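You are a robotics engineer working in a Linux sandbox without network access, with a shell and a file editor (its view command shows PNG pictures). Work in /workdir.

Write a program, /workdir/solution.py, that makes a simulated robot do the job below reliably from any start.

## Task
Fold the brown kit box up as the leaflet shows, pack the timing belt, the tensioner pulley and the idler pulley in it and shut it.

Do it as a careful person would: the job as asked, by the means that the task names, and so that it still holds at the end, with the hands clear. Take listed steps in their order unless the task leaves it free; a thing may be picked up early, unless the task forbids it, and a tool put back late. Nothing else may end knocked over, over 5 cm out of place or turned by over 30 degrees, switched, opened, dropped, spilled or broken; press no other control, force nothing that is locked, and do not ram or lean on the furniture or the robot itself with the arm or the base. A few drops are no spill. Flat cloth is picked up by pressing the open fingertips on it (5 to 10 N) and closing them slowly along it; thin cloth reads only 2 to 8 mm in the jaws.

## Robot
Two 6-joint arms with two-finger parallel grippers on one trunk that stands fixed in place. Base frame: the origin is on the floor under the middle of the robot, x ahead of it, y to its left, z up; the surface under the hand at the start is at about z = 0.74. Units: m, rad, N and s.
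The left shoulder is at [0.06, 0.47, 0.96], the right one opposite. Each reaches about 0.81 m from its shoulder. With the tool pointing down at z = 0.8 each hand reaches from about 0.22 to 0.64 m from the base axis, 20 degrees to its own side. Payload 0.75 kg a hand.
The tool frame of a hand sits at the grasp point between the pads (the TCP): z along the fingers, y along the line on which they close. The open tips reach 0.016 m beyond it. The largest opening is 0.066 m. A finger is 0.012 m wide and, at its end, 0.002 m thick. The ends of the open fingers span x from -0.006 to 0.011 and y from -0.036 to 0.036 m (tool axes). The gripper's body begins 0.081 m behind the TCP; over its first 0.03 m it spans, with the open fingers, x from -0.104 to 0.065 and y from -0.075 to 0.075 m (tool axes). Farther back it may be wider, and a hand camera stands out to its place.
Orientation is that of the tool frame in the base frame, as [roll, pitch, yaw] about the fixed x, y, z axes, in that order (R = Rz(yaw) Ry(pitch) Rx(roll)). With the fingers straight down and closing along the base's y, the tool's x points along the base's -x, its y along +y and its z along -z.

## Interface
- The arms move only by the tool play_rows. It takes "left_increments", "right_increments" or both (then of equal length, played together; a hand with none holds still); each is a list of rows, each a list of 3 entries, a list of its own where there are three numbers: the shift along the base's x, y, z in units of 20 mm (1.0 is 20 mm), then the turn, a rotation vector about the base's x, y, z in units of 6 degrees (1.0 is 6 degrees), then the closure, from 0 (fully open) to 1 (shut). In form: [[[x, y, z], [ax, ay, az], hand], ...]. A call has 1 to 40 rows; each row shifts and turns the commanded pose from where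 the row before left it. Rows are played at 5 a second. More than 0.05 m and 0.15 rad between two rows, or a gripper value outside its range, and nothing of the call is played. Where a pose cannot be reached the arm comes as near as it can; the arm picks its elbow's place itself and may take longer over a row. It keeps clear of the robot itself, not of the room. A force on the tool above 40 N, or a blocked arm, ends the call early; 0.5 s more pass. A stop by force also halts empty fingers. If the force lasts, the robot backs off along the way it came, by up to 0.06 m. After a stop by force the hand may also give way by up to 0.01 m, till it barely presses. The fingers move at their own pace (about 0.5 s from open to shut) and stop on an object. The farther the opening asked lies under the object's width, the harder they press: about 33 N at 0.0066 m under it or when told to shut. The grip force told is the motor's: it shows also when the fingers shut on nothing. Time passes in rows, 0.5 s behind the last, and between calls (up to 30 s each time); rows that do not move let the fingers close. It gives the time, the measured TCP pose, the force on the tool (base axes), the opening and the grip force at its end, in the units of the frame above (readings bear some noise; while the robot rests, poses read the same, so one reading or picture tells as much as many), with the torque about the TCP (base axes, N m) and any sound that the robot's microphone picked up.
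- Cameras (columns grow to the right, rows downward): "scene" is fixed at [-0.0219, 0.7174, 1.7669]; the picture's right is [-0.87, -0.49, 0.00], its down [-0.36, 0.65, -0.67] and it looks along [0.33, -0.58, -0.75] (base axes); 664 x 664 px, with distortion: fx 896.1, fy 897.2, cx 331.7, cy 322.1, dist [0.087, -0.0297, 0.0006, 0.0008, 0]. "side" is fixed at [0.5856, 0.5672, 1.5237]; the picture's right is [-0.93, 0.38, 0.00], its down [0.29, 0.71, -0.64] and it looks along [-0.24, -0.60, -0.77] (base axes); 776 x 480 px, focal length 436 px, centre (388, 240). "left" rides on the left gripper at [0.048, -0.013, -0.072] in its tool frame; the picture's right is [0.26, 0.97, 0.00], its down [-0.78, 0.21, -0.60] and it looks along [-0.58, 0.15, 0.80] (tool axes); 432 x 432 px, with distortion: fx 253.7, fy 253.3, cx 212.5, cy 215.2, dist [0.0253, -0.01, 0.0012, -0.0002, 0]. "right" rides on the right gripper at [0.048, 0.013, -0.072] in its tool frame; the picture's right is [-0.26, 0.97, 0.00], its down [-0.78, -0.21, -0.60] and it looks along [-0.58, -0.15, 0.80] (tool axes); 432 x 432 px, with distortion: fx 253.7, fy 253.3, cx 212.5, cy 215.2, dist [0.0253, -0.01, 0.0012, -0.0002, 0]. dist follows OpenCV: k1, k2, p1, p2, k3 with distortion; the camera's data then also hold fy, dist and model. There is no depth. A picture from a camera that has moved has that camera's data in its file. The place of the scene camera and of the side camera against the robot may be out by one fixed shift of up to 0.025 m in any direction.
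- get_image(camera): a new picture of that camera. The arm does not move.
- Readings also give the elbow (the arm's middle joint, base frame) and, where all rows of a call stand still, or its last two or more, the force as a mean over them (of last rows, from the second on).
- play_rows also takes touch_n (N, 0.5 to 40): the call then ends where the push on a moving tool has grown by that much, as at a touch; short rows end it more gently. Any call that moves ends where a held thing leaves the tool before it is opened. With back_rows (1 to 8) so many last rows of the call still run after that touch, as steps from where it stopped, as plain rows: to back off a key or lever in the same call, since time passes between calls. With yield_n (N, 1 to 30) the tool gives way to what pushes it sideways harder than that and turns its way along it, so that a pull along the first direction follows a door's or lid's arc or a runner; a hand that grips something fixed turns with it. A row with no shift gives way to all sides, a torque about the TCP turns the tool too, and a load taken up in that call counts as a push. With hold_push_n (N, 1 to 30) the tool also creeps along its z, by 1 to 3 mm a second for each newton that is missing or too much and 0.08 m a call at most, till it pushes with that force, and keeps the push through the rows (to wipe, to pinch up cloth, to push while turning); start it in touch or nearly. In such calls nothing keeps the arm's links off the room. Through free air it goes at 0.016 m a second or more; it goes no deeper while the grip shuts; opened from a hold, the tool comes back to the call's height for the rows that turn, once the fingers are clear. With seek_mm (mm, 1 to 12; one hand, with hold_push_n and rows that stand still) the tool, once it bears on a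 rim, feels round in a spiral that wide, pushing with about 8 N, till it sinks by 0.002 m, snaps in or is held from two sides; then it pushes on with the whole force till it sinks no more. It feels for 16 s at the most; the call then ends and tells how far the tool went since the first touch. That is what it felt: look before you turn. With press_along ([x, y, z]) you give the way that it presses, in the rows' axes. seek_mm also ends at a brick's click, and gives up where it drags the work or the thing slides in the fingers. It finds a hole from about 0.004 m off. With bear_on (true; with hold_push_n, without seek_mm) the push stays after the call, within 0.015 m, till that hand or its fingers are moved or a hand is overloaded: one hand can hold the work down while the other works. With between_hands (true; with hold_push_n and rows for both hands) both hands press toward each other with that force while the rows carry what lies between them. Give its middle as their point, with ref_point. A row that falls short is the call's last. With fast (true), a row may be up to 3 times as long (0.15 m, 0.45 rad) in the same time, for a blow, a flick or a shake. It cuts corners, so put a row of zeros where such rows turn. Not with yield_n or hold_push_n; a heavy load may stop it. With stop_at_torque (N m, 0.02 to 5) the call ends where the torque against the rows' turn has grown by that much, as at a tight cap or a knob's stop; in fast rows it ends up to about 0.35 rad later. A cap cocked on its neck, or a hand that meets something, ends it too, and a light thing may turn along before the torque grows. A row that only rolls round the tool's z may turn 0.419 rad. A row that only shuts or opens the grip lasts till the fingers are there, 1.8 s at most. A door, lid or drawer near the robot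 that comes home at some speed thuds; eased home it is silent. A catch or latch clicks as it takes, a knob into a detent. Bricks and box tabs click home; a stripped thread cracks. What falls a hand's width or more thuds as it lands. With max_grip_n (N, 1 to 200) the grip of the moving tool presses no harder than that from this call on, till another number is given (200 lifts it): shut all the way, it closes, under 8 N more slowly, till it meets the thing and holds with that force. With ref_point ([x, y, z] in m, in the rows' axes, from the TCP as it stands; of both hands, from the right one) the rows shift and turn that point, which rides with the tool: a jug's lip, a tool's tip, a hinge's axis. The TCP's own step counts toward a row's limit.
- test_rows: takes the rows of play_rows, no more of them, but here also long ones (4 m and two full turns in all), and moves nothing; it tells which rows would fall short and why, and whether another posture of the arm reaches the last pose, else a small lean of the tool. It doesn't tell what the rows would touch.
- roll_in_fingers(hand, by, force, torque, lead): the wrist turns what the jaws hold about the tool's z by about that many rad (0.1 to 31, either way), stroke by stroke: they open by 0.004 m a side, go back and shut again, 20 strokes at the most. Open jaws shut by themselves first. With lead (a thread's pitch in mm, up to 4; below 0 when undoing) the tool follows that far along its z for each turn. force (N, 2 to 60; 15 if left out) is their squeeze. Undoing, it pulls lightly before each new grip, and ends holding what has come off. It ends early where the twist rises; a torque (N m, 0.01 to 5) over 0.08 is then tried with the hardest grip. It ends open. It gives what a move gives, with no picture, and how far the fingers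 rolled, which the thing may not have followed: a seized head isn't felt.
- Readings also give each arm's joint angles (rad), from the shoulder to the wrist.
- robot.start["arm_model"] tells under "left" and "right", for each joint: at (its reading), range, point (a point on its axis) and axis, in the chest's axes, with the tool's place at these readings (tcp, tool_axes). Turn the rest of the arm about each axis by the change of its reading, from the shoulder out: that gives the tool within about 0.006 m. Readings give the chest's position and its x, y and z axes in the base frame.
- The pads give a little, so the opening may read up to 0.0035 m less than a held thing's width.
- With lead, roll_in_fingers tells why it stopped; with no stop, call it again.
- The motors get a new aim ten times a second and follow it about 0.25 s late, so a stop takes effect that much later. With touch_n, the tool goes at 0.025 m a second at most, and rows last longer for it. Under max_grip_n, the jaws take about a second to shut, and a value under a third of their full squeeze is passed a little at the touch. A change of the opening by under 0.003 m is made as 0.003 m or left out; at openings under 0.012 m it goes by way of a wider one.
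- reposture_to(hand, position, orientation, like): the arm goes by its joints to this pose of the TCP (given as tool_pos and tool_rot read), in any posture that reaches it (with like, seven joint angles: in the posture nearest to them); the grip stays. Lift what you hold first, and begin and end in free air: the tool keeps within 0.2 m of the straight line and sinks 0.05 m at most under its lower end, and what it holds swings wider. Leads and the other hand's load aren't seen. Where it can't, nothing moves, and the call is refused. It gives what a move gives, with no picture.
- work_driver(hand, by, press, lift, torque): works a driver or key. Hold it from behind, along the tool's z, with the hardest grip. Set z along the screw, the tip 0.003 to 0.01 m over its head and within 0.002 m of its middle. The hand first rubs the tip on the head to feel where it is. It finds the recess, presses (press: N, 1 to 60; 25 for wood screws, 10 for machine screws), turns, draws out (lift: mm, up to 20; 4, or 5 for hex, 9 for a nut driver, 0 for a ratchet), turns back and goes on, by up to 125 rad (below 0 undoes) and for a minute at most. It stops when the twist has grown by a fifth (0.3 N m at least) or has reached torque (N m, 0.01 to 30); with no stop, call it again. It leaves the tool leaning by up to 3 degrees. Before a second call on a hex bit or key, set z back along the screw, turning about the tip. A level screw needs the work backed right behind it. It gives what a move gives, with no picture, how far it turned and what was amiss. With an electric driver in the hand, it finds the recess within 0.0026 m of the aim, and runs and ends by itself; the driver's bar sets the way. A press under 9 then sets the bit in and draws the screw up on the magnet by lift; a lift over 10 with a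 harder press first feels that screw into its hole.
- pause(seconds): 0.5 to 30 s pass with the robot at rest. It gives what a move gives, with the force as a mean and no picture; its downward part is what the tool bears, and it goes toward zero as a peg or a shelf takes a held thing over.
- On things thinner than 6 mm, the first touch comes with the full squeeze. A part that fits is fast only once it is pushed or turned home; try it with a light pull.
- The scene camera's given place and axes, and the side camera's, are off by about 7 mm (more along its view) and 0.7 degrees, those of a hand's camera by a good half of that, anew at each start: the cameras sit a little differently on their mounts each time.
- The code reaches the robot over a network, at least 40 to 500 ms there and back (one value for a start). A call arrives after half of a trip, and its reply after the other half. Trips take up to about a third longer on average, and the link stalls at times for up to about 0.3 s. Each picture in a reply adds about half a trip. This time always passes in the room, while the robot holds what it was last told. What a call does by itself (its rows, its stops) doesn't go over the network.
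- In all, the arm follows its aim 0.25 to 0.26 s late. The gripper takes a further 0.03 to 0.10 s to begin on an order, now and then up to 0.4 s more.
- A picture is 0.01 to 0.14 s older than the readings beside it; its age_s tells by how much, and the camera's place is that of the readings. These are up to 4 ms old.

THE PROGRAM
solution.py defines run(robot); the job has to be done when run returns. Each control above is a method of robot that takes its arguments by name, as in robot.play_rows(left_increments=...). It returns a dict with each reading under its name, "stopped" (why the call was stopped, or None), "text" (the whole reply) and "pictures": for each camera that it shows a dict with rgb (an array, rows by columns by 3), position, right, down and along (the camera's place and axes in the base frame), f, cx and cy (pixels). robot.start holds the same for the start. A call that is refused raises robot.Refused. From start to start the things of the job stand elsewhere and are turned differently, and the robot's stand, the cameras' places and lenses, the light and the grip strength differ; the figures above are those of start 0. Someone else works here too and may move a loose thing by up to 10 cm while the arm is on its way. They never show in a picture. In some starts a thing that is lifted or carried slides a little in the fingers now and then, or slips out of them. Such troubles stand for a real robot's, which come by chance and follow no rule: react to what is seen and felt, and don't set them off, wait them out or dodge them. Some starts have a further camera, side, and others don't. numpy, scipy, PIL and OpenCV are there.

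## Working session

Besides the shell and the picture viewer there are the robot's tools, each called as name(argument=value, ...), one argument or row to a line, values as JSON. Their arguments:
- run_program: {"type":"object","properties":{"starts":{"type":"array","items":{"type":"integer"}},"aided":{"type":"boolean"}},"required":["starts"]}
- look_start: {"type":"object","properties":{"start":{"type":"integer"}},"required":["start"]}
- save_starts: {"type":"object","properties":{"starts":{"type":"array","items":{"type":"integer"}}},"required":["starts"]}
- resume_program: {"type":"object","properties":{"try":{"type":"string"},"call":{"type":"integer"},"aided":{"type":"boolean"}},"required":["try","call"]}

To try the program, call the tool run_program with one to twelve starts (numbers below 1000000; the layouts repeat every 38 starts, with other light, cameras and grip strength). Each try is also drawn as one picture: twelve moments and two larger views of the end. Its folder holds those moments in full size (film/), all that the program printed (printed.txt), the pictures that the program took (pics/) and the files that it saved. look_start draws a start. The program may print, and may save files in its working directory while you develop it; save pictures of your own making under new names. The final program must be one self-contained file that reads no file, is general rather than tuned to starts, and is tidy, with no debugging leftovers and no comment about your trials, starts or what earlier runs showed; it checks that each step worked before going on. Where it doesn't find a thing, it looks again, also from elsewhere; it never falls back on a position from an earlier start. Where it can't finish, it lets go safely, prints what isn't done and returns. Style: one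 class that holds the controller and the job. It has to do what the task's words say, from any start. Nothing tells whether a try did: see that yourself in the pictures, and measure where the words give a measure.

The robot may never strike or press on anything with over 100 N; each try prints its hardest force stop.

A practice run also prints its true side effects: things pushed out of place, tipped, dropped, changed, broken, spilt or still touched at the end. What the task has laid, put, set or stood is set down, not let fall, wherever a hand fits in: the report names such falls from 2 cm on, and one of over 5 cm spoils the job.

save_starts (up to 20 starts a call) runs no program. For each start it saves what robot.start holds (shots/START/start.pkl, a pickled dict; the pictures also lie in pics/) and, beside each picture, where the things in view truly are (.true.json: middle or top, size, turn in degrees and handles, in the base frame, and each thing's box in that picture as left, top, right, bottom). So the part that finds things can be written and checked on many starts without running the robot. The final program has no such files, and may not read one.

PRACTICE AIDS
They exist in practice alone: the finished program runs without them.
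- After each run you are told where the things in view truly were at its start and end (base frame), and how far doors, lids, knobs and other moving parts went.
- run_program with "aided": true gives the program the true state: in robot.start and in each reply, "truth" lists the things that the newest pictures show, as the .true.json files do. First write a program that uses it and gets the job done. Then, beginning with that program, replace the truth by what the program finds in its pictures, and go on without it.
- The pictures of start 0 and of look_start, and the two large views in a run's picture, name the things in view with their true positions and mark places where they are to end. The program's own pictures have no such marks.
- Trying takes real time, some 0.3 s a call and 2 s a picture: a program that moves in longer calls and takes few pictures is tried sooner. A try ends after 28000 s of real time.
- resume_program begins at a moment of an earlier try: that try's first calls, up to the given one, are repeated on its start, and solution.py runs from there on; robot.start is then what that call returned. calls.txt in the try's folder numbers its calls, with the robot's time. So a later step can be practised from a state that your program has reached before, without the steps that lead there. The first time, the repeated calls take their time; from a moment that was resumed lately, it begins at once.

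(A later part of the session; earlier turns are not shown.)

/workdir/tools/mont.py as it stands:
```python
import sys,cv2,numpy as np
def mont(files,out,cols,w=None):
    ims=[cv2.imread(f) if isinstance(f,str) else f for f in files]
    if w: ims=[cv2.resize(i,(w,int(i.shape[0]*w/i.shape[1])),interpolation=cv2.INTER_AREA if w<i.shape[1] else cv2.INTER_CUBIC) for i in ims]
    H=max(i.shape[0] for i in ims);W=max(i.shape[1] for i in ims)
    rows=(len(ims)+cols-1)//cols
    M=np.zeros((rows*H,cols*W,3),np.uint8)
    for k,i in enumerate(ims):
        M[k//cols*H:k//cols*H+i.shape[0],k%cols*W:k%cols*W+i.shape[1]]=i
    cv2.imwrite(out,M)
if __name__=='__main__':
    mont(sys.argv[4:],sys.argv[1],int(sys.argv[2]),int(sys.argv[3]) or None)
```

View /workdir/v/a.png

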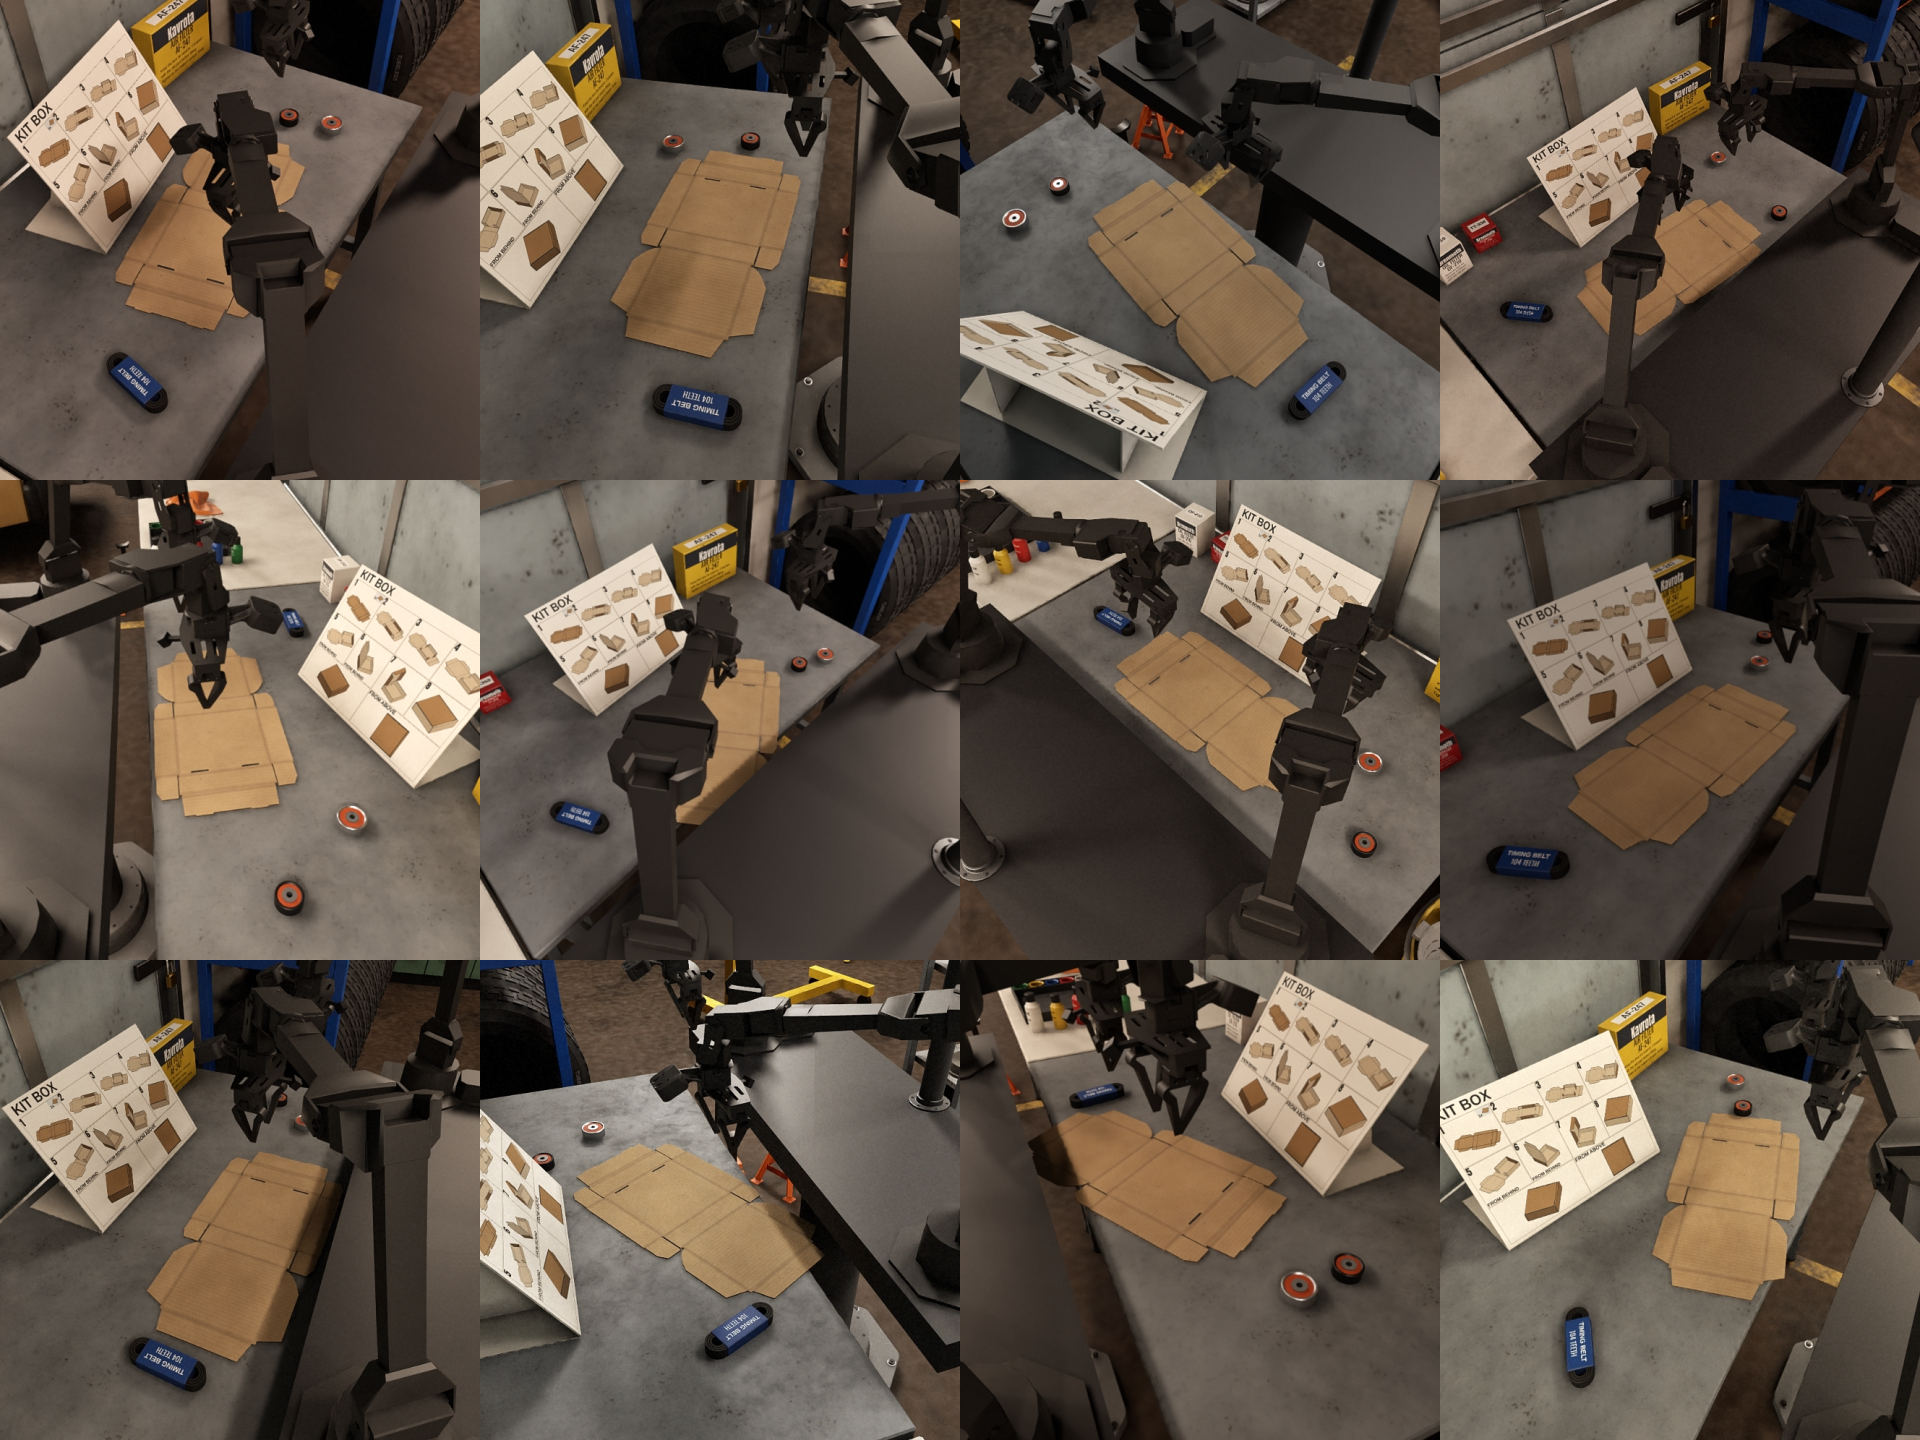

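View /workdir/v/b.png

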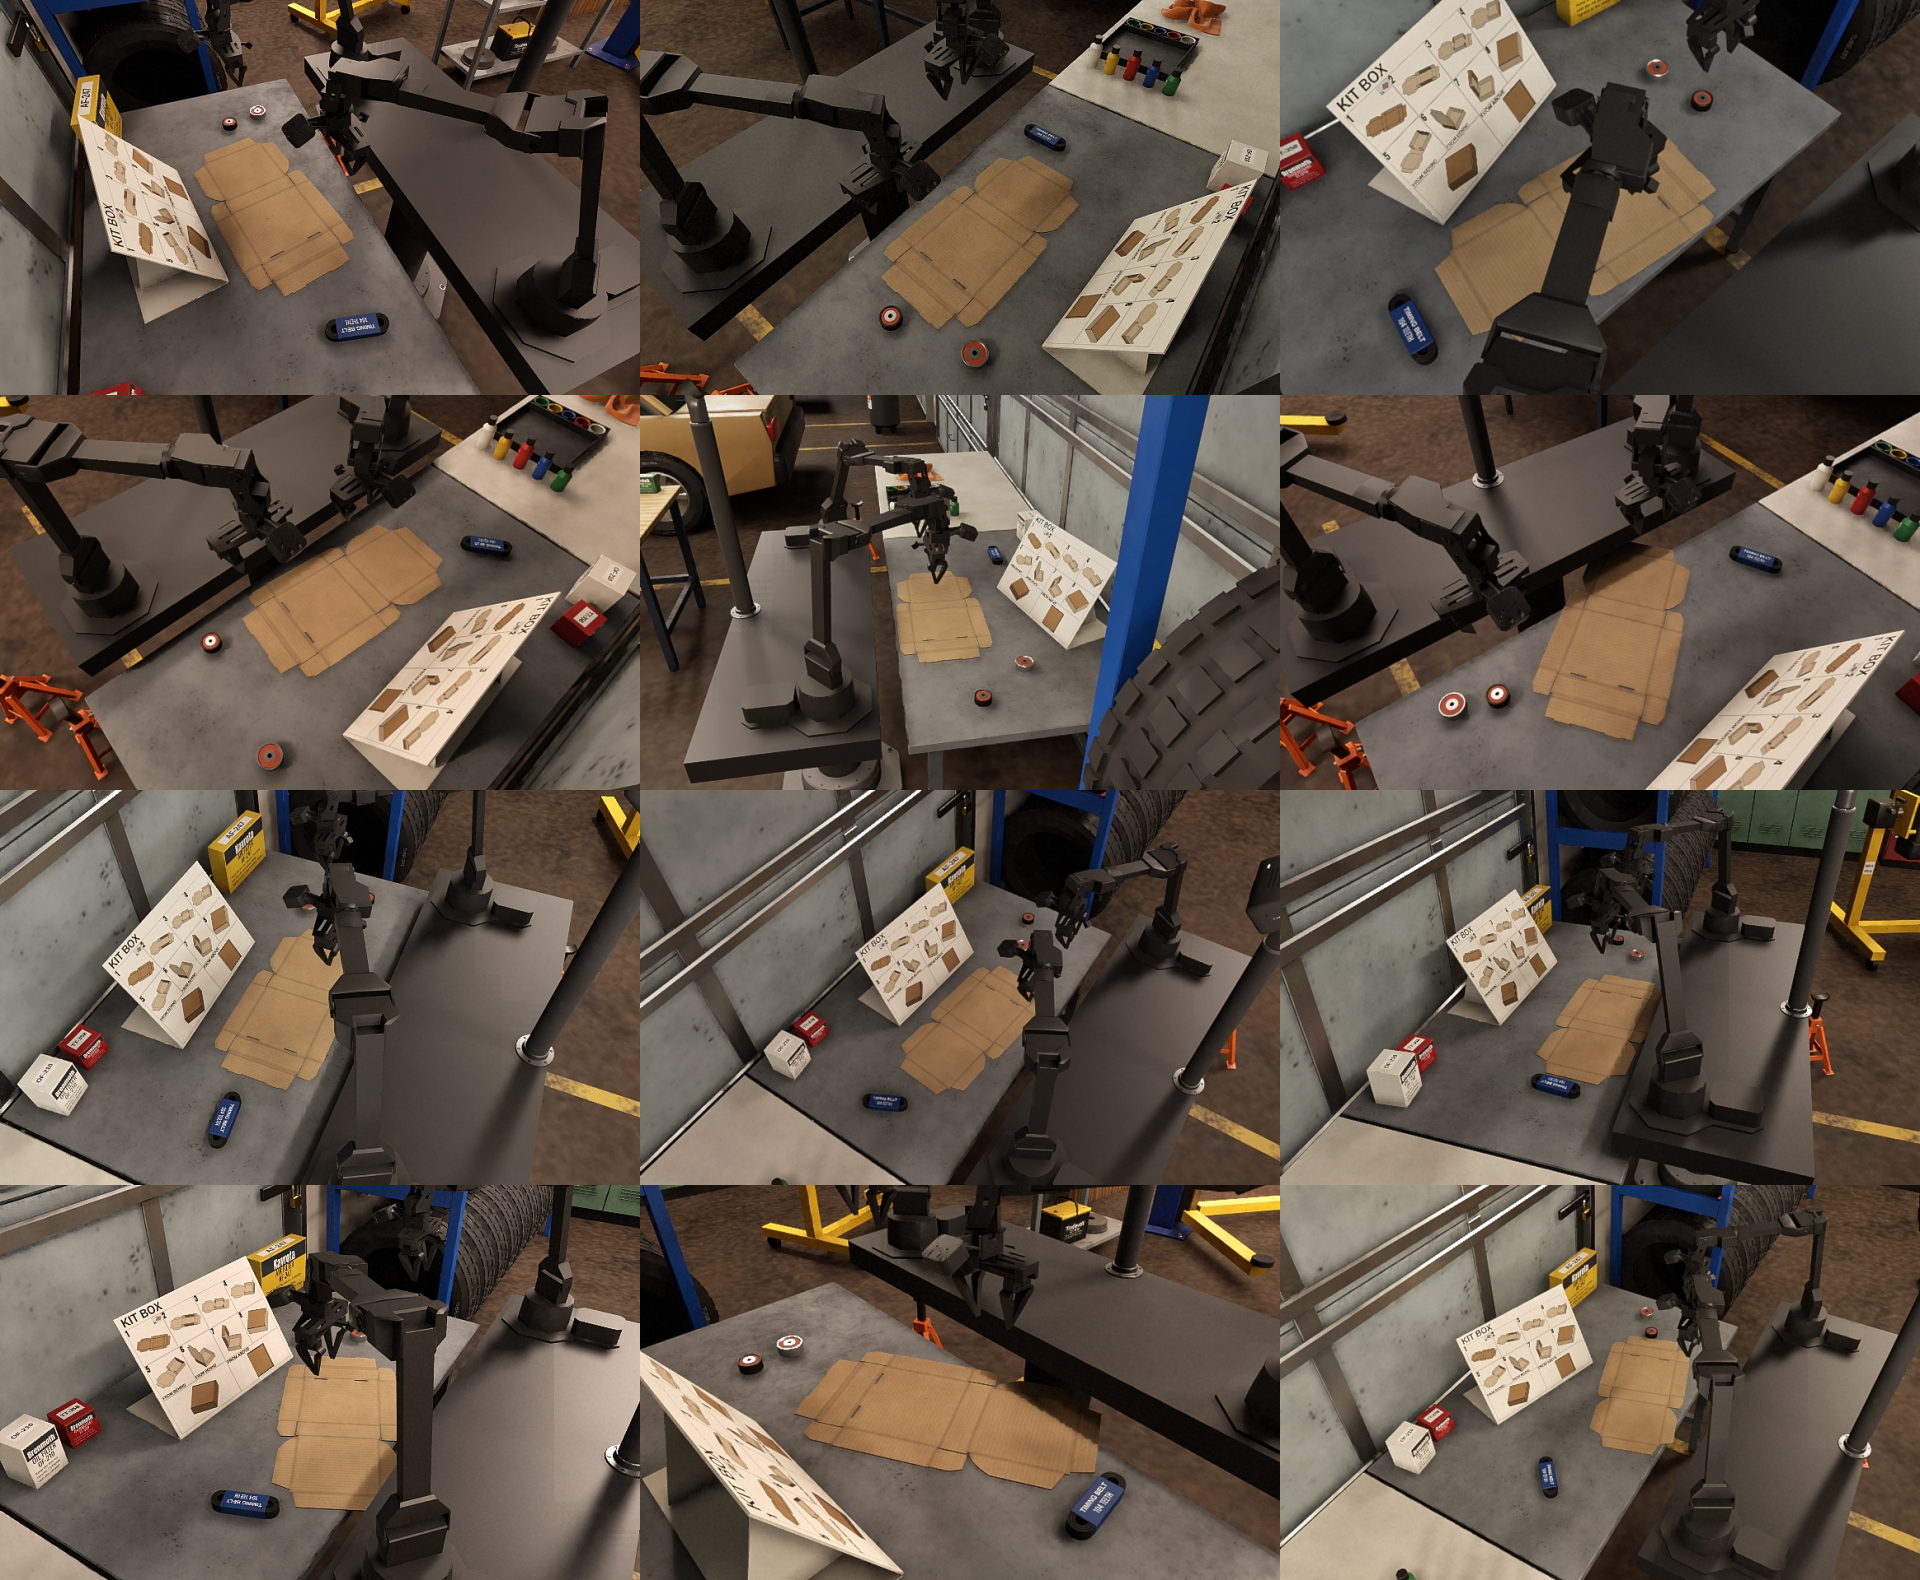

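```bash
cd /workdir; python3 - <<'E'
import cv2,numpy as np
im=cv2.imread('shots/11/pics/000_scene.png'); a=cv2.resize(im[90:440,0:330],None,fx=3.5,fy=3.5,interpolation=cv2.INTER_CUBIC)
im=cv2.imread('shots/10/pics/000_scene.png'); b=cv2.resize(im[0:350,360:664],None,fx=3.5,fy=3.5,interpolation=cv2.INTER_CUBIC)
import sys; sys.path.insert(0,'tools')
from mont import mont
mont([a,b],'v/a.png',2)
E
```

```text
(no output)
```

View /workdir/v/a.png

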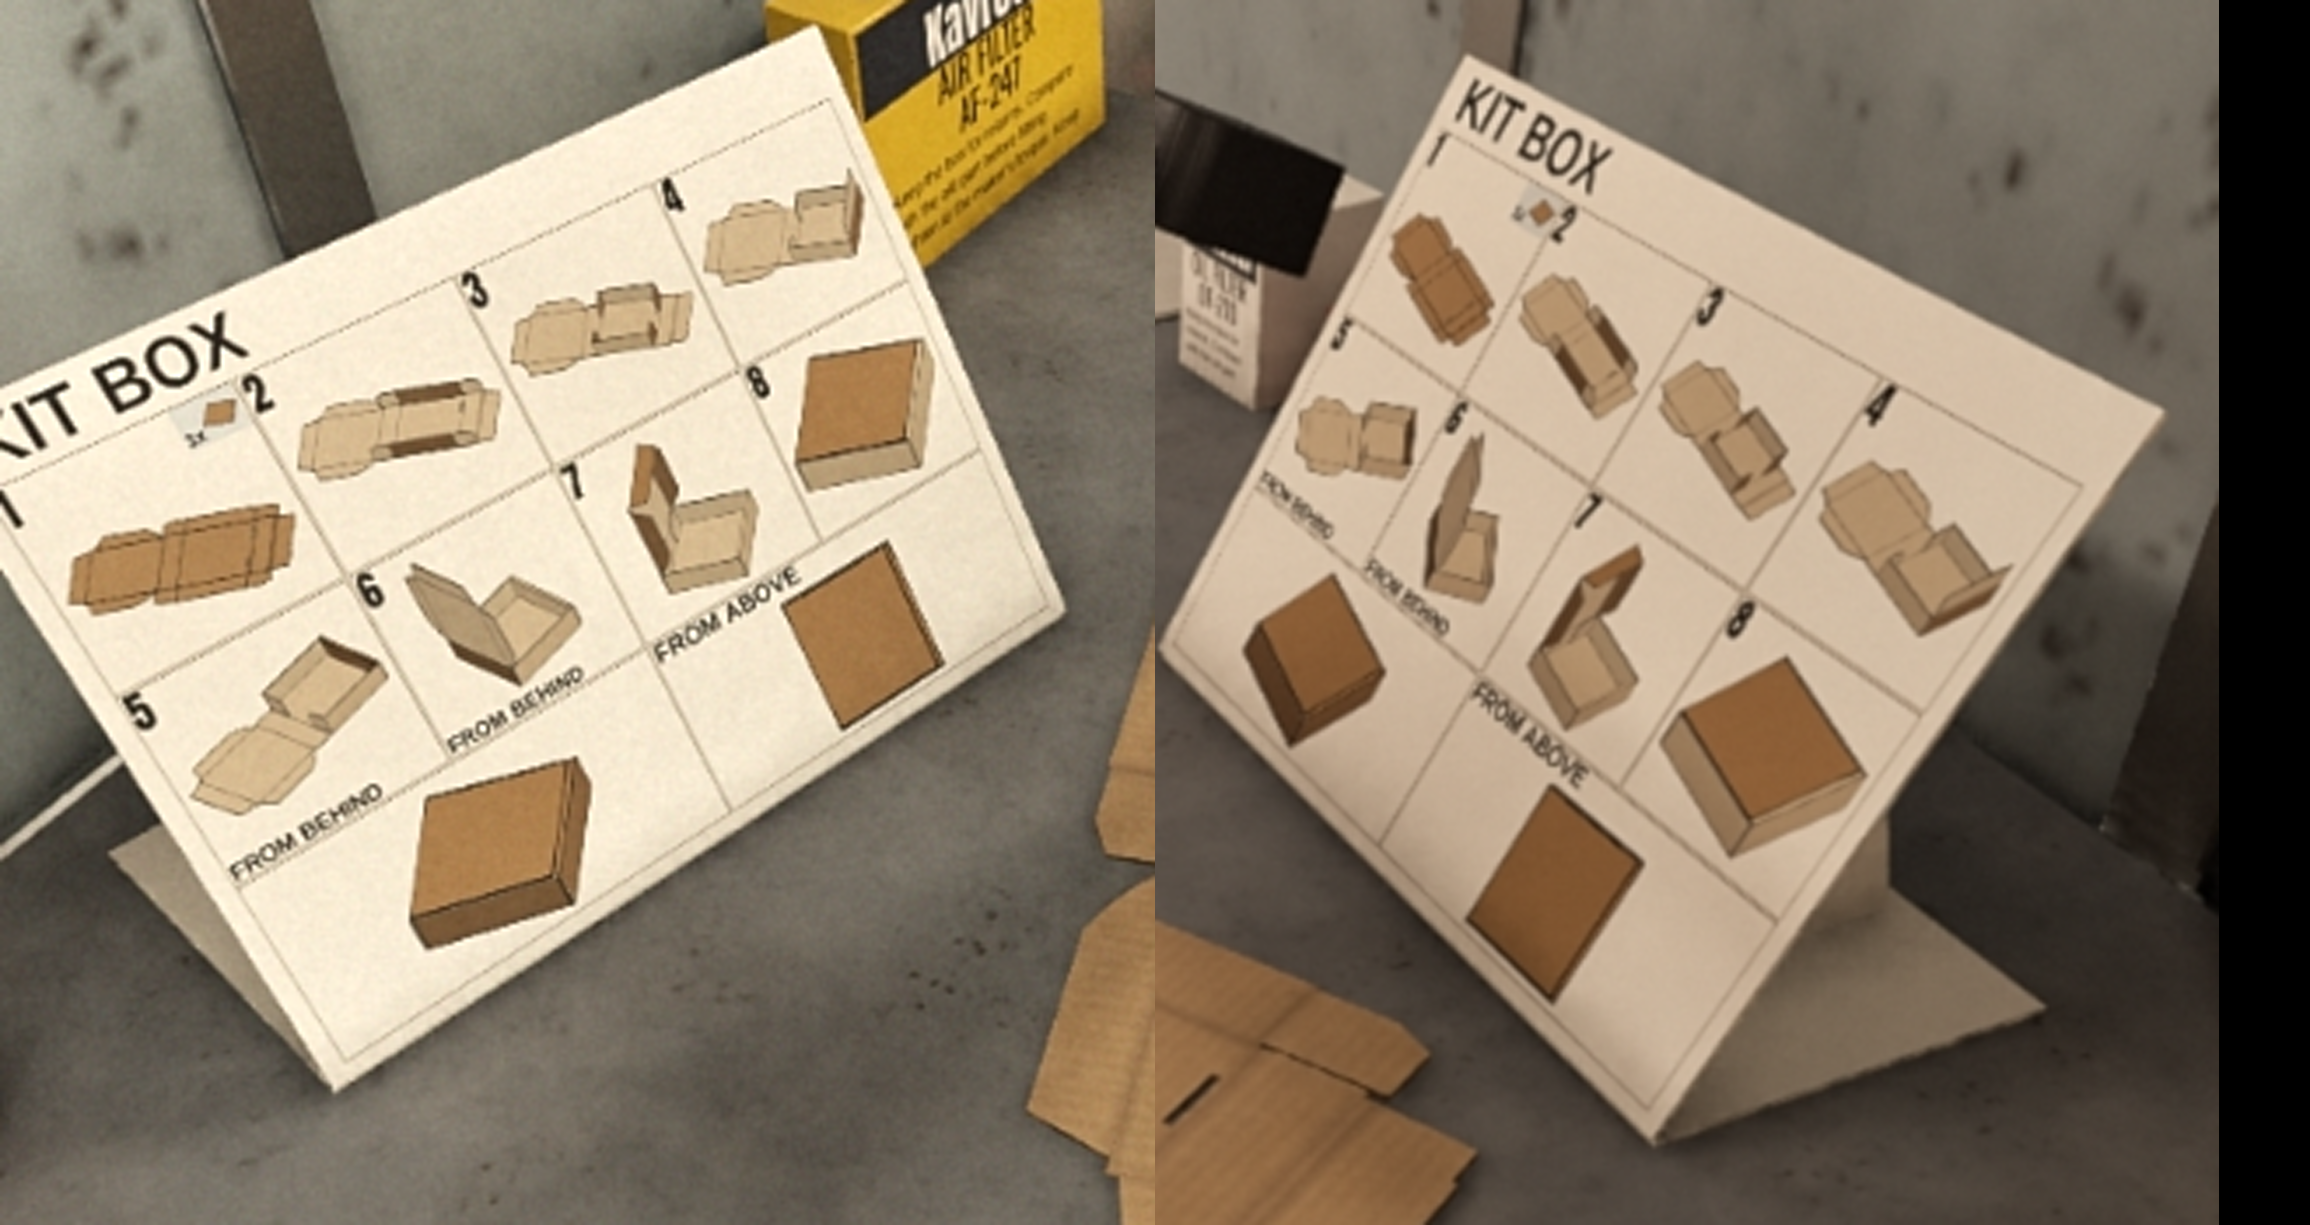

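```bash
cd /workdir; cat > tools/common.py <<'E'
import json,pickle,numpy as np,cv2
def truth(s):
    T={}
    for c in ['scene','side','left','right']:
        try:
            for t in json.load(open(f'/workdir/shots/{s}/pics/000_{c}.true.json'))['things']: T[t['name']]=t
        except Exception as e: pass
    return T
def start(s): return pickle.load(open(f'/workdir/shots/{s}/start.pkl','rb'))
def project(cam,P):
    P=np.asarray(P,float); d=P-np.asarray(cam['position'])
    z=d@np.asarray(cam['along']); x=d@np.asarray(cam['right'])/z; y=d@np.asarray(cam['down'])/z
    if cam.get('dist') is not None:
        k1,k2,p1,p2,k3=cam['dist']; r2=x*x+y*y; g=1+k1*r2+k2*r2*r2+k3*r2**3
        x,y=x*g+2*p1*x*y+p2*(r2+2*x*x), y*g+p1*(r2+2*y*y)+2*p2*x*y
    return np.stack([cam['f']*x+cam['cx'],cam.get('fy',cam['f'])*y+cam['cy']],-1)
E
python3 - <<'E'
import sys; sys.path.insert(0,'tools')
from common import *
import collections
acc=collections.defaultdict(list)
for s in range(38):
    T=truth(s); b=T['brown kit box']; c=np.array(b['centre'][:2])
    # yaw from pivots
    y=np.radians(b['yaw'])
    R=np.array([[np.cos(y),-np.sin(y)],[np.sin(y),np.cos(y)]])
    for n,t in T.items():
        if 'pivot' in t:
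            acc[n+' pivot'].append(R.T@(np.array(t['pivot'][:2])-c))
            acc[n+' centre'].append(R.T@(np.array(t['centre'][:2])-c))
            acc[n+' axis'].append(R.T@(np.array(t['axis'][:2])))
            if 'handles' in t: acc[n+' handle'].append(R.T@(np.array(t['handles'][0][:2])-c))
for k in sorted(acc): print(k,np.round(np.mean(acc[k],0)*1000,1),np.round(np.std(acc[k],0)*1000,1),len(acc[k]))
from mont import mont
ims=[]
for s,c in [(1,'scene'),(2,'scene'),(9,'scene'),(11,'scene')]:
    T=truth(s); b=T['brown kit box']; y=np.radians(b['yaw']); cam=start(s)['pictures'][c]
    v,u=np.meshgrid(np.arange(-0.23,0.38,0.0004),np.arange(0.17,-0.17,-0.0004))
    P=np.stack([b['centre'][0]+u*np.cos(y)-v*np.sin(y),b['centre'][1]+u*np.sin(y)+v*np.cos(y),0*u+0.743],-1)
    p=project(cam,P).astype(np.float32)
    ims.append(cv2.remap(cam['rgb'][...,::-1],p[...,0],p[...,1],cv2.INTER_CUBIC))
mont(ims[:2],'v/a.png',1)
E
```

```text
brown kit box back wall axis [1.0007e+03 3.0000e-01] [3.1 5.5] 38
brown kit box back wall centre [ -0.  115.8] [0.7 0.4] 38
brown kit box back wall pivot [-0.1 91.6] [0.6 0.4] 38
brown kit box front wall axis [-1.0004e+03 -2.0000e-01] [3.1 5.7] 34
brown kit box front wall centre [   0.  -115.9] [0.7 0.3] 34
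brown kit box front wall pivot [  0.1 -91.6] [0.5 0.4] 34
brown kit box inner wall axis [-1.0006e+03 -1.0000e+00] [3.  5.7] 30
brown kit box inner wall centre [ 1.000e-01 -1.701e+02] [1.  0.4] 30
brown kit box inner wall handle [  -0.  -185.8] [1.1 0.4] 30
brown kit box inner wall pivot [ 1.000e-01 -1.463e+02] [0.8 0.4] 30
brown kit box left back ear axis [1.0008e+03 1.0000e-01] [3.1 5.6] 36
brown kit box left back ear centre [-120.6  115.1] [0.8 0.7] 36
brown kit box left back ear handle [-110.8  135.6] [0.8 0.5] 36
brown kit box left back ear pivot [-121.3   88.2] [0.6 0.6] 36
brown kit box left front ear axis [-1.0006e+03  3.0000e-01] [3.2 5.2] 32
brown kit box left front ear centre [-120.6 -117.4] [0.6 0.6] 32
brown kit box left front ear handle [-110.9 -140.2] [0.7 0.7] 32
brown kit box left front ear pivot [-121.3  -88.2] [0.5 0.6] 32
brown kit box left lid wing axis [-1.0000e-01  1.0007e+03] [5.5 3.2] 37
brown kit box left lid wing centre [-110.8  229.4] [1.3 0.6] 37
brown kit box left lid wing handle [-124.   240.3] [1.3 0.6] 37
brown kit box left lid wing pivot [-92.1 226.3] [1.3 0.6] 37
brown kit box left side axis [   0.  1000.8] [5.6 3.1] 35
brown kit box left side centre [-120.6    0. ] [0.4 0.6] 35
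brown kit box left side pivot [-96.5  -0. ] [0.4 0.6] 35
brown kit box lid axis [1.0007e+03 1.0000e-01] [3.2 5.5] 37
brown kit box lid centre [  0.  226.2] [1.2 0.4] 37
brown kit box lid flap axis [1001.2   -1.4] [3.2 4.8] 21
brown kit box lid flap centre [2.000e-01 3.323e+02] [1.6 0.5] 21
brown kit box lid flap handle [2.000e-01 3.446e+02] [1.7 0.5] 21
brown kit box lid flap pivot [1.000e-01 3.126e+02] [1.6 0.5] 21
brown kit box lid pivot [  0.  139.6] [0.8 0.5] 37
brown kit box right back ear axis [1000.6    1.2] [3.3 5.4] 24
brown kit box right back ear centre [120.3 115.4] [0.7 0.7] 24
brown kit box right back ear handle [116.  135.9] [0.7 0.7] 24
brown kit box right back ear pivot [121.1  88.3] [0.7 0.8] 24
brown kit box right front ear axis [-1.0004e+03  9.0000e-01] [2.8 5.8] 19
brown kit box right front ear centre [ 120.5 -117.6] [0.8 0.7] 19
brown kit box right front ear handle [ 116.2 -140.4] [0.8 0.8] 19
brown kit box right front ear pivot [121.  -88.4] [0.7 0.7] 19
brown kit box right lid wing axis [    1.5 -1001.3] [5. 3.] 22
brown kit box right lid wing centre [110.2 229.6] [1.2 0.5] 22
brown kit box right lid wing handle [123.4 240.6] [1.1 0.7] 22
brown kit box right lid wing pivot [ 91.6 226.5] [1.  0.5] 22
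brown kit box right side axis [    1.8 -1000.3] [5.6 2.8] 19
brown kit box right side centre [1.206e+02 1.000e-01] [0.5 0.9] 19
brown kit box right side pivot [96.6  0. ] [0.4 0.7] 19
brown kit box wall top axis [-1.0009e+03 -7.0000e-01] [3.  5.7] 33
brown kit box wall top centre [ 1.000e-01 -1.431e+02] [0.7 0.4] 33
brown kit box wall top pivot [   0.2 -139.6] [0.7 0.5] 33
```

View /workdir/v/a.png

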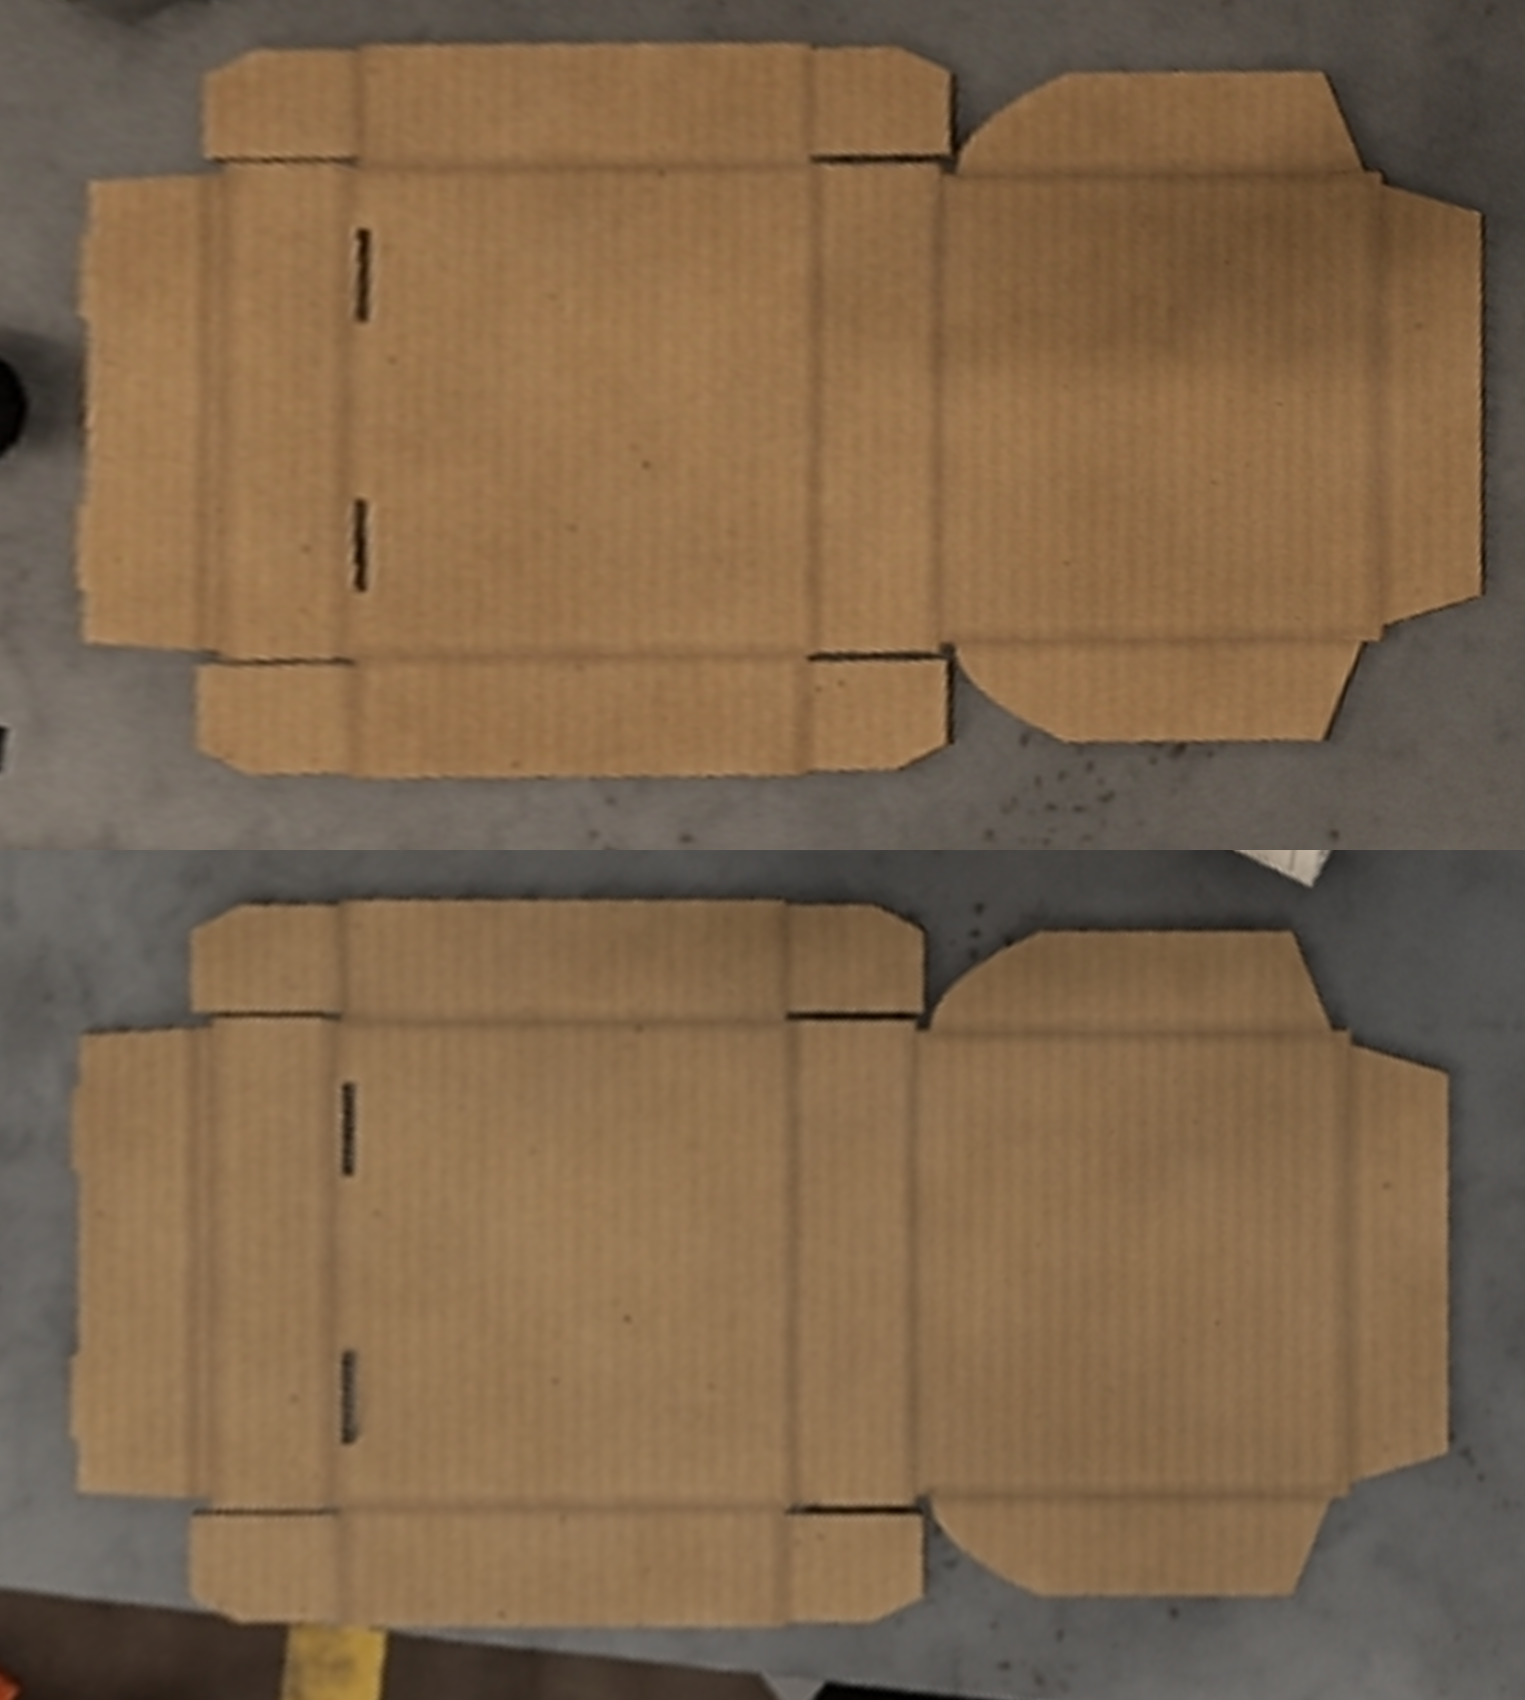

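```bash
cd /workdir; python3 -c "import mujoco" ; pip list 2>/dev/null | head -40; mkdir -p exp; cat > exp/lib.py <<'E'
import time
import numpy as np, cv2
from scipy.spatial.transform import Rotation as Rot
np.set_printoptions(precision=4, suppress=True, linewidth=200)
def unit(v):
    v=np.asarray(v,float); return v/np.linalg.norm(v)
def frame(z,y):
    z=unit(z); y=np.asarray(y,float); y=unit(y-z*(y@z)); return np.column_stack([np.cross(y,z),y,z])
class Lib:
    def __init__(s,robot):
        s.r=robot; s.last=robot.start; s.cmd={}; s.grip={'left':0.,'right':0.}
        for h in ('left','right'): s.cmd[h]=s.pose(h)
        s.truth={}; s.upd(robot.start)
    def upd(s,r):
        s.last=r
        tr=r.get('truth')
        if tr:
            for t in (tr['things'] if isinstance(tr,dict) else tr): s.truth[t['name']]=t
    def pose(s,h):
        return np.array(s.last[h+'_tool_pos']),Rot.from_euler('xyz',s.last[h+'_tool_rot']).as_matrix()
    def rows(s,h,p,R,g,n):
        p0,R0=s.cmd[h]; d=(p-p0)/n/0.02; w=Rot.from_matrix(R@R0.T).as_rotvec()/n/np.radians(6)
        return [[d.tolist(),w.tolist(),float(g)] for _ in range(n)]
    def move(s,step=0.03,still=0,**k):
        goals={h:k.pop(h) for h in ('left','right') if h in k}
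        n=1
        G={}
        for h,g in goals.items():
            p=np.array(g[0],float) if g[0] is not None else s.cmd[h][0]
            R=g[1] if len(g)>1 and g[1] is not None else s.cmd[h][1]
            c=g[2] if len(g)>2 else s.grip[h]
            G[h]=(p,R,c)
            n=max(n,int(np.ceil(np.linalg.norm(p-s.cmd[h][0])/step)),int(np.ceil(Rot.from_matrix(R@s.cmd[h][1].T).magnitude()/0.13)))
        rows={h+'_increments':s.rows(h,*G[h],n)+[[[0,0,0],[0,0,0],float(G[h][2])]]*still for h in G}
        N=n+still
        for i in range(0,N,40):
            r=s.r.play_rows(**{a:b[i:i+40] for a,b in rows.items()},**k); s.upd(r)
            if r['stopped']: print('STOPPED',r['stopped']); break
        for h in G: s.cmd[h]=G[h][:2]; s.grip[h]=G[h][2]
        return r
    def show(s,tag,h):
        p,R=s.pose(h)
        print(tag,h,'t',s.last['t'],'cmd',s.cmd[h][0],'err mm',np.round((p-s.cmd[h][0])*1000,1),'deg',np.round(np.degrees(Rot.from_matrix(R@s.cmd[h][1].T).as_rotvec()),1),'F',s.last[h+'_contact_force'],'gap',s.last[h+'_finger_gap'])
    def pic(s,c):
        r=s.r.get_image(camera=c); s.upd(r); return r['pictures'][c]
    def angles(s):
        return {n.replace('brown kit box ',''):t['now'] for n,t in s.truth.items() if 'now' in t}
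    def box(s):
        b=s.truth['brown kit box']; return np.array(b['centre']),np.radians(b['yaw'])
E
cat > exp/e1.py <<'E'
def run(robot):
    s=Lib(robot)
    print(type(robot.start.get('truth')), [m for m in dir(robot) if not m.startswith('_')])
    D=frame([0,0,-1],[0,1,0])
    t0=time.time()
    r=s.move(left=([0.35,0.2,0.95],D),right=([0.35,-0.2,0.95],D))
    print(r['text']); print(r.keys(), r['pictures'].keys(), time.time()-t0)
    s.show('a','left'); s.show('a','right')
    for i in range(3):
        s.move(left=(None,),right=(None,)); s.show('still','left'); s.show('still','right')
    for d in ([0.02,0,0],[-0.02,0,0],[0,0.02,0],[0,-0.02,0],[0,0,0.02],[0,0,-0.02],[0,0,-0.002],[0,0,-0.002],[0,0,0.002],[0,0,0.002],[0,0,0.002],[0,0,0.002]):
        s.move(right=(s.cmd['right'][0]+d,)); s.show(str(d),'right')
    r=robot.get_image(camera='right'); print(r['text']); print(r.keys(), r['pictures'].keys(), time.time()-t0)
    s.pic('left')
    s.move(right=(None,None,1.0),left=(None,None,1.0),still=3)
    s.pic('right'); s.pic('left')
    s.move(right=([0.47,-0.14,0.97],frame([0.4,0.1,-1],[0,1,0]),1),left=([0.47,0.14,0.97],frame([0.4,-0.1,-1],[0,1,0]),1))
    s.show('a','left'); s.show('a','right')
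    s.pic('right'); s.pic('left');s.pic('scene')
    print(robot.test_rows(right_increments=[[[15,0,0],[0,0,0],0]])['text'])
E
cat > mk.sh <<'E'
#!/bin/bash
cat exp/lib.py "$@" > solution.py
E
chmod +x mk.sh; ./mk.sh exp/e1.py
```

```text
(no output)
```

run_program(
  starts=[1],
  aided=true,
)

```text
start 1: the program ran to its end; ended at 21 s after 26 calls; force stops 0; side effects: none; picture: runs/003_start1/film.png
truly, at the start (base frame, m): brown kit box middle [0.435, -0.091, 0.741], turned -3.0 degrees; timing belt middle [0.381, 0.353, 0.751], turned -1.0 degrees; brown kit box inside top [0.435, -0.089, 0.743], turned -3.0 degrees; tensioner pulley middle [0.606, -0.284, 0.751], turned -124.0 degrees; idler pulley middle [0.423, -0.333, 0.751], turned -152.0 degrees; brown kit box left front ear middle [0.308, -0.201, 0.741], turned to -0.0 degrees (shut 90.0, open 0.0); brown kit box wall top middle [0.427, -0.234, 0.741], turned to -0.0 degrees (shut 90.0, open 0.0); brown kit box front wall middle [0.428, -0.207, 0.741], turned to -0.0 degrees (shut 90.0, open 0.0); brown kit box inner wall middle [0.425, -0.261, 0.741], turned to 0.0 degrees (shut 90.0, open 0.0); brown kit box left side middle [0.315, -0.084, 0.741], turned to 0.0 degrees (shut 90.0, open 0.0); brown kit box left back ear middle [0.322, 0.031, 0.741], turned to 0.0 degrees (shut 90.0, open 0.0); brown kit box right front ear middle [0.549, -0.216, 0.741], turned to -0.0 degrees (shut 90.0, open 0.0); brown kit box left lid wing middle [0.339, 0.145, 0.741], turned to 0.0 degrees (shut 90.0, open 0.0); brown kit box right side middle [0.556, -0.098, 0.741], turned to 0.0 degrees (shut 90.0, open 0.0); brown kit box back wall middle [0.442, 0.024, 0.741], turned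 to -0.0 degrees (shut 90.0, open 0.0); brown kit box lid middle [0.449, 0.135, 0.741], turned to 0.0 degrees (shut 90.0, open 0.0)
truly, at the end (base frame, m): brown kit box middle [0.435, -0.091, 0.741], turned -3.0 degrees; timing belt middle [0.381, 0.353, 0.751], turned -1.0 degrees; brown kit box inside top [0.435, -0.089, 0.743], turned -3.0 degrees; tensioner pulley middle [0.606, -0.284, 0.751], turned -124.0 degrees; idler pulley middle [0.423, -0.333, 0.751], turned -152.0 degrees; brown kit box lid middle [0.449, 0.135, 0.741], turned to 0.0 degrees (shut 90.0, open 0.0); brown kit box front wall middle [0.428, -0.207, 0.741], turned to -0.0 degrees (shut 90.0, open 0.0); brown kit box wall top middle [0.427, -0.234, 0.741], turned to -0.0 degrees (shut 90.0, open 0.0); brown kit box right side middle [0.556, -0.098, 0.741], turned to 0.0 degrees (shut 90.0, open 0.0); brown kit box right lid wing middle [0.56, 0.131, 0.741], turned to 0.0 degrees (shut 90.0, open 0.0); brown kit box right front ear middle [0.549, -0.216, 0.741], turned to -0.0 degrees (shut 90.0, open 0.0); brown kit box lid flap middle [0.456, 0.241, 0.741], turned to 0.0 degrees (shut 90.0, open 0.0); brown kit box inner wall middle [0.425, -0.261, 0.741], turned to 0.0 degrees (shut 90.0, open 0.0); brown kit box back wall middle [0.442, 0.024, 0.741], turned to -0.0 degrees (shut 90.0, open 0.0); brown kit box left lid wing middle [0.339, 0.145, 0.741], turned to 0.0 degrees (shut 90.0, open 0.0); brown kit box right back ear middle [0.563, 0.017, 0.741], turned to 0.0 degrees (shut 90.0, open 0.0)
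truly, parts that move: brown kit box left front ear turns from 90 (shut) to 0 (open) degrees: -0 at the start, -0 to -0 on the way, -0 at the end; brown kit box wall top turns from 90 (shut) to 0 (open) degrees: -0 at the start, -0 to -0 on the way, -0 at the end; brown kit box front wall turns from 90 (shut) to 0 (open) degrees: -0 at the start, -0 to -0 on the way, -0 at the end; brown kit box inner wall turns from 90 (shut) to 0 (open) degrees: 0 at the start, 0 to 0 on the way, 0 at the end; brown kit box left side turns from 90 (shut) to 0 (open) degrees: 0 at the start, 0 to 0 on the way, 0 at the end; brown kit box left back ear turns from 90 (shut) to 0 (open) degrees: 0 at the start, 0 to 0 on the way, 0 at the end; brown kit box right front ear turns from 90 (shut) to 0 (open) degrees: -0 at the start, -0 to -0 on the way, -0 at the end; brown kit box left lid wing turns from 90 (shut) to 0 (open) degrees: 0 at the start, 0 to 0 on the way, 0 at the end
2 -0.3 -0. ] F [-0.2, -0.3, 1.4] gap 0.0661
still left t 3.9 cmd [0.35 0.2  0.95] err mm [-1.7 -1.1 -0.6] deg [-0.2  0.2  0.1] F [3.3, -4.8, 0.1] gap 0.0661
still right t 3.9 cmd [ 0.35 -0.2   0.95] err mm [ 1.9 -1.6  3.3] deg [ 0.2 -0.3 -0. ] F [-0.8, -1.0, 2.1] gap 0.0661
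still left t 4.8 cmd [0.35 0.2  0.95] err mm [-1.8 -1.  -0.6] deg [-0.2  0.2  0.1] F [4.3, -4.8, 0.2] gap 0.0661
still right t 4.8 cmd [ 0.35 -0.2   0.95] err mm [ 1.8 -1.4  3.1] deg [ 0.2 -0.3 -0. ] F [0.2, -1.0, 1.1] gap 0.0661
[0.02, 0, 0] right t 5.6 cmd [ 0.37 -0.2   0.95] err mm [-4.  -0.7 -0.3] deg [-0.2  0.2  0. ] F [-4.1, -3.9, 0.4] gap 0.0661
[-0.02, 0, 0] right t 6.5 cmd [ 0.35 -0.2   0.95] err mm [ 3.4 -1.3 -3.5] deg [-0.5  0.5  0.1] F [3.9, 3.1, 0.6] gap 0.0661
[0, 0.02, 0] right t 7.4 cmd [ 0.35 -0.18  0.95] err mm [-0.1 -4.3 -0.1] deg [-0.2  0.2  0.1] F [-3.9, -3.9, -0.9] gap 0.0661
[0, -0.02, 0] right t 8.2 cmd [ 0.35 -0.2   0.95] err mm [-0.8  1.9 -3.4] deg [-0.6  0.5  0. ] F [4.5, 4.5, -0.7] gap 0.0661
[0, 0, 0.02] right t 9.1 cmd [ 0.35 -0.2   0.97] err mm [-3.6 -0.5 -7.7] deg [-1.   1.   0.1] F [-0.3, 0.1, -1.9] gap 0.0661
[0, 0, -0.02] right t 9.9 cmd [ 0.35 -0.2   0.95] err mm [-0.6  2.   5.6] deg [ 0.2 -0.3  0.1] F [0.5, 1.1, 2.0] gap 0.0661
[0, 0, -0.002] right t 10.8 cmd [ 0.35  -0.2    0.948] err mm [-0.8  1.8  5.4] deg [ 0.2 -0.3  0.1] F [0.0, 1.1, 1.2] gap 0.0661
[0, 0, -0.002] right t 11.6 cmd [ 0.35  -0.2    0.946] err mm [-0.5  2.   5.3] deg [ 0.3 -0.4  0.1] F [0.6, 1.4, 2.3] gap 0.0661
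[0, 0, 0.002] right t 12.5 cmd [ 0.35  -0.2    0.948] err mm [-0.6  1.9  3.1] deg [ 0.3 -0.4  0.1] F [0.7, 1.2, 1.2] gap 0.0661
[0, 0, 0.002] right t 13.4 cmd [ 0.35 -0.2   0.95] err mm [-1.4  1.   1.3] deg [ 0.  -0.1  0.1] F [-1.0, -0.3, -0.4] gap 0.0661
[0, 0, 0.002] right t 14.3 cmd [ 0.35  -0.2    0.952] err mm [-2.4  0.1 -0.9] deg [-0.2  0.2  0.1] F [-0.7, -0.4, -1.3] gap 0.0661
[0, 0, 0.002] right t 15.2 cmd [ 0.35  -0.2    0.954] err mm [-3.1 -0.8 -2.8] deg [-0.5  0.4  0.1] F [-1.7, -2.0, -1.3] gap 0.0661
taken
dict_keys(['stopped', 'text', 'taken', 'truth', 'pictures']) dict_keys(['right']) 9.24617862701416
a left t 19.7 cmd [0.47 0.14 0.97] err mm [-4.5  0.4 -1.5] deg [-0.2  0.7 -0.7] F [-3.6, 2.8, 0.1] gap 0.0
a right t 19.7 cmd [ 0.47 -0.14  0.97] err mm [-4.7  0.  -4.6] deg [-0.3  0.6  0.6] F [-4.0, -4.3, -0.9] gap 0.0
right hand would fall short: row 1 (row 1: the arm is stretched; short by 0.154 m and 0.0 rad; no clear posture reaches the last pose from here)
```

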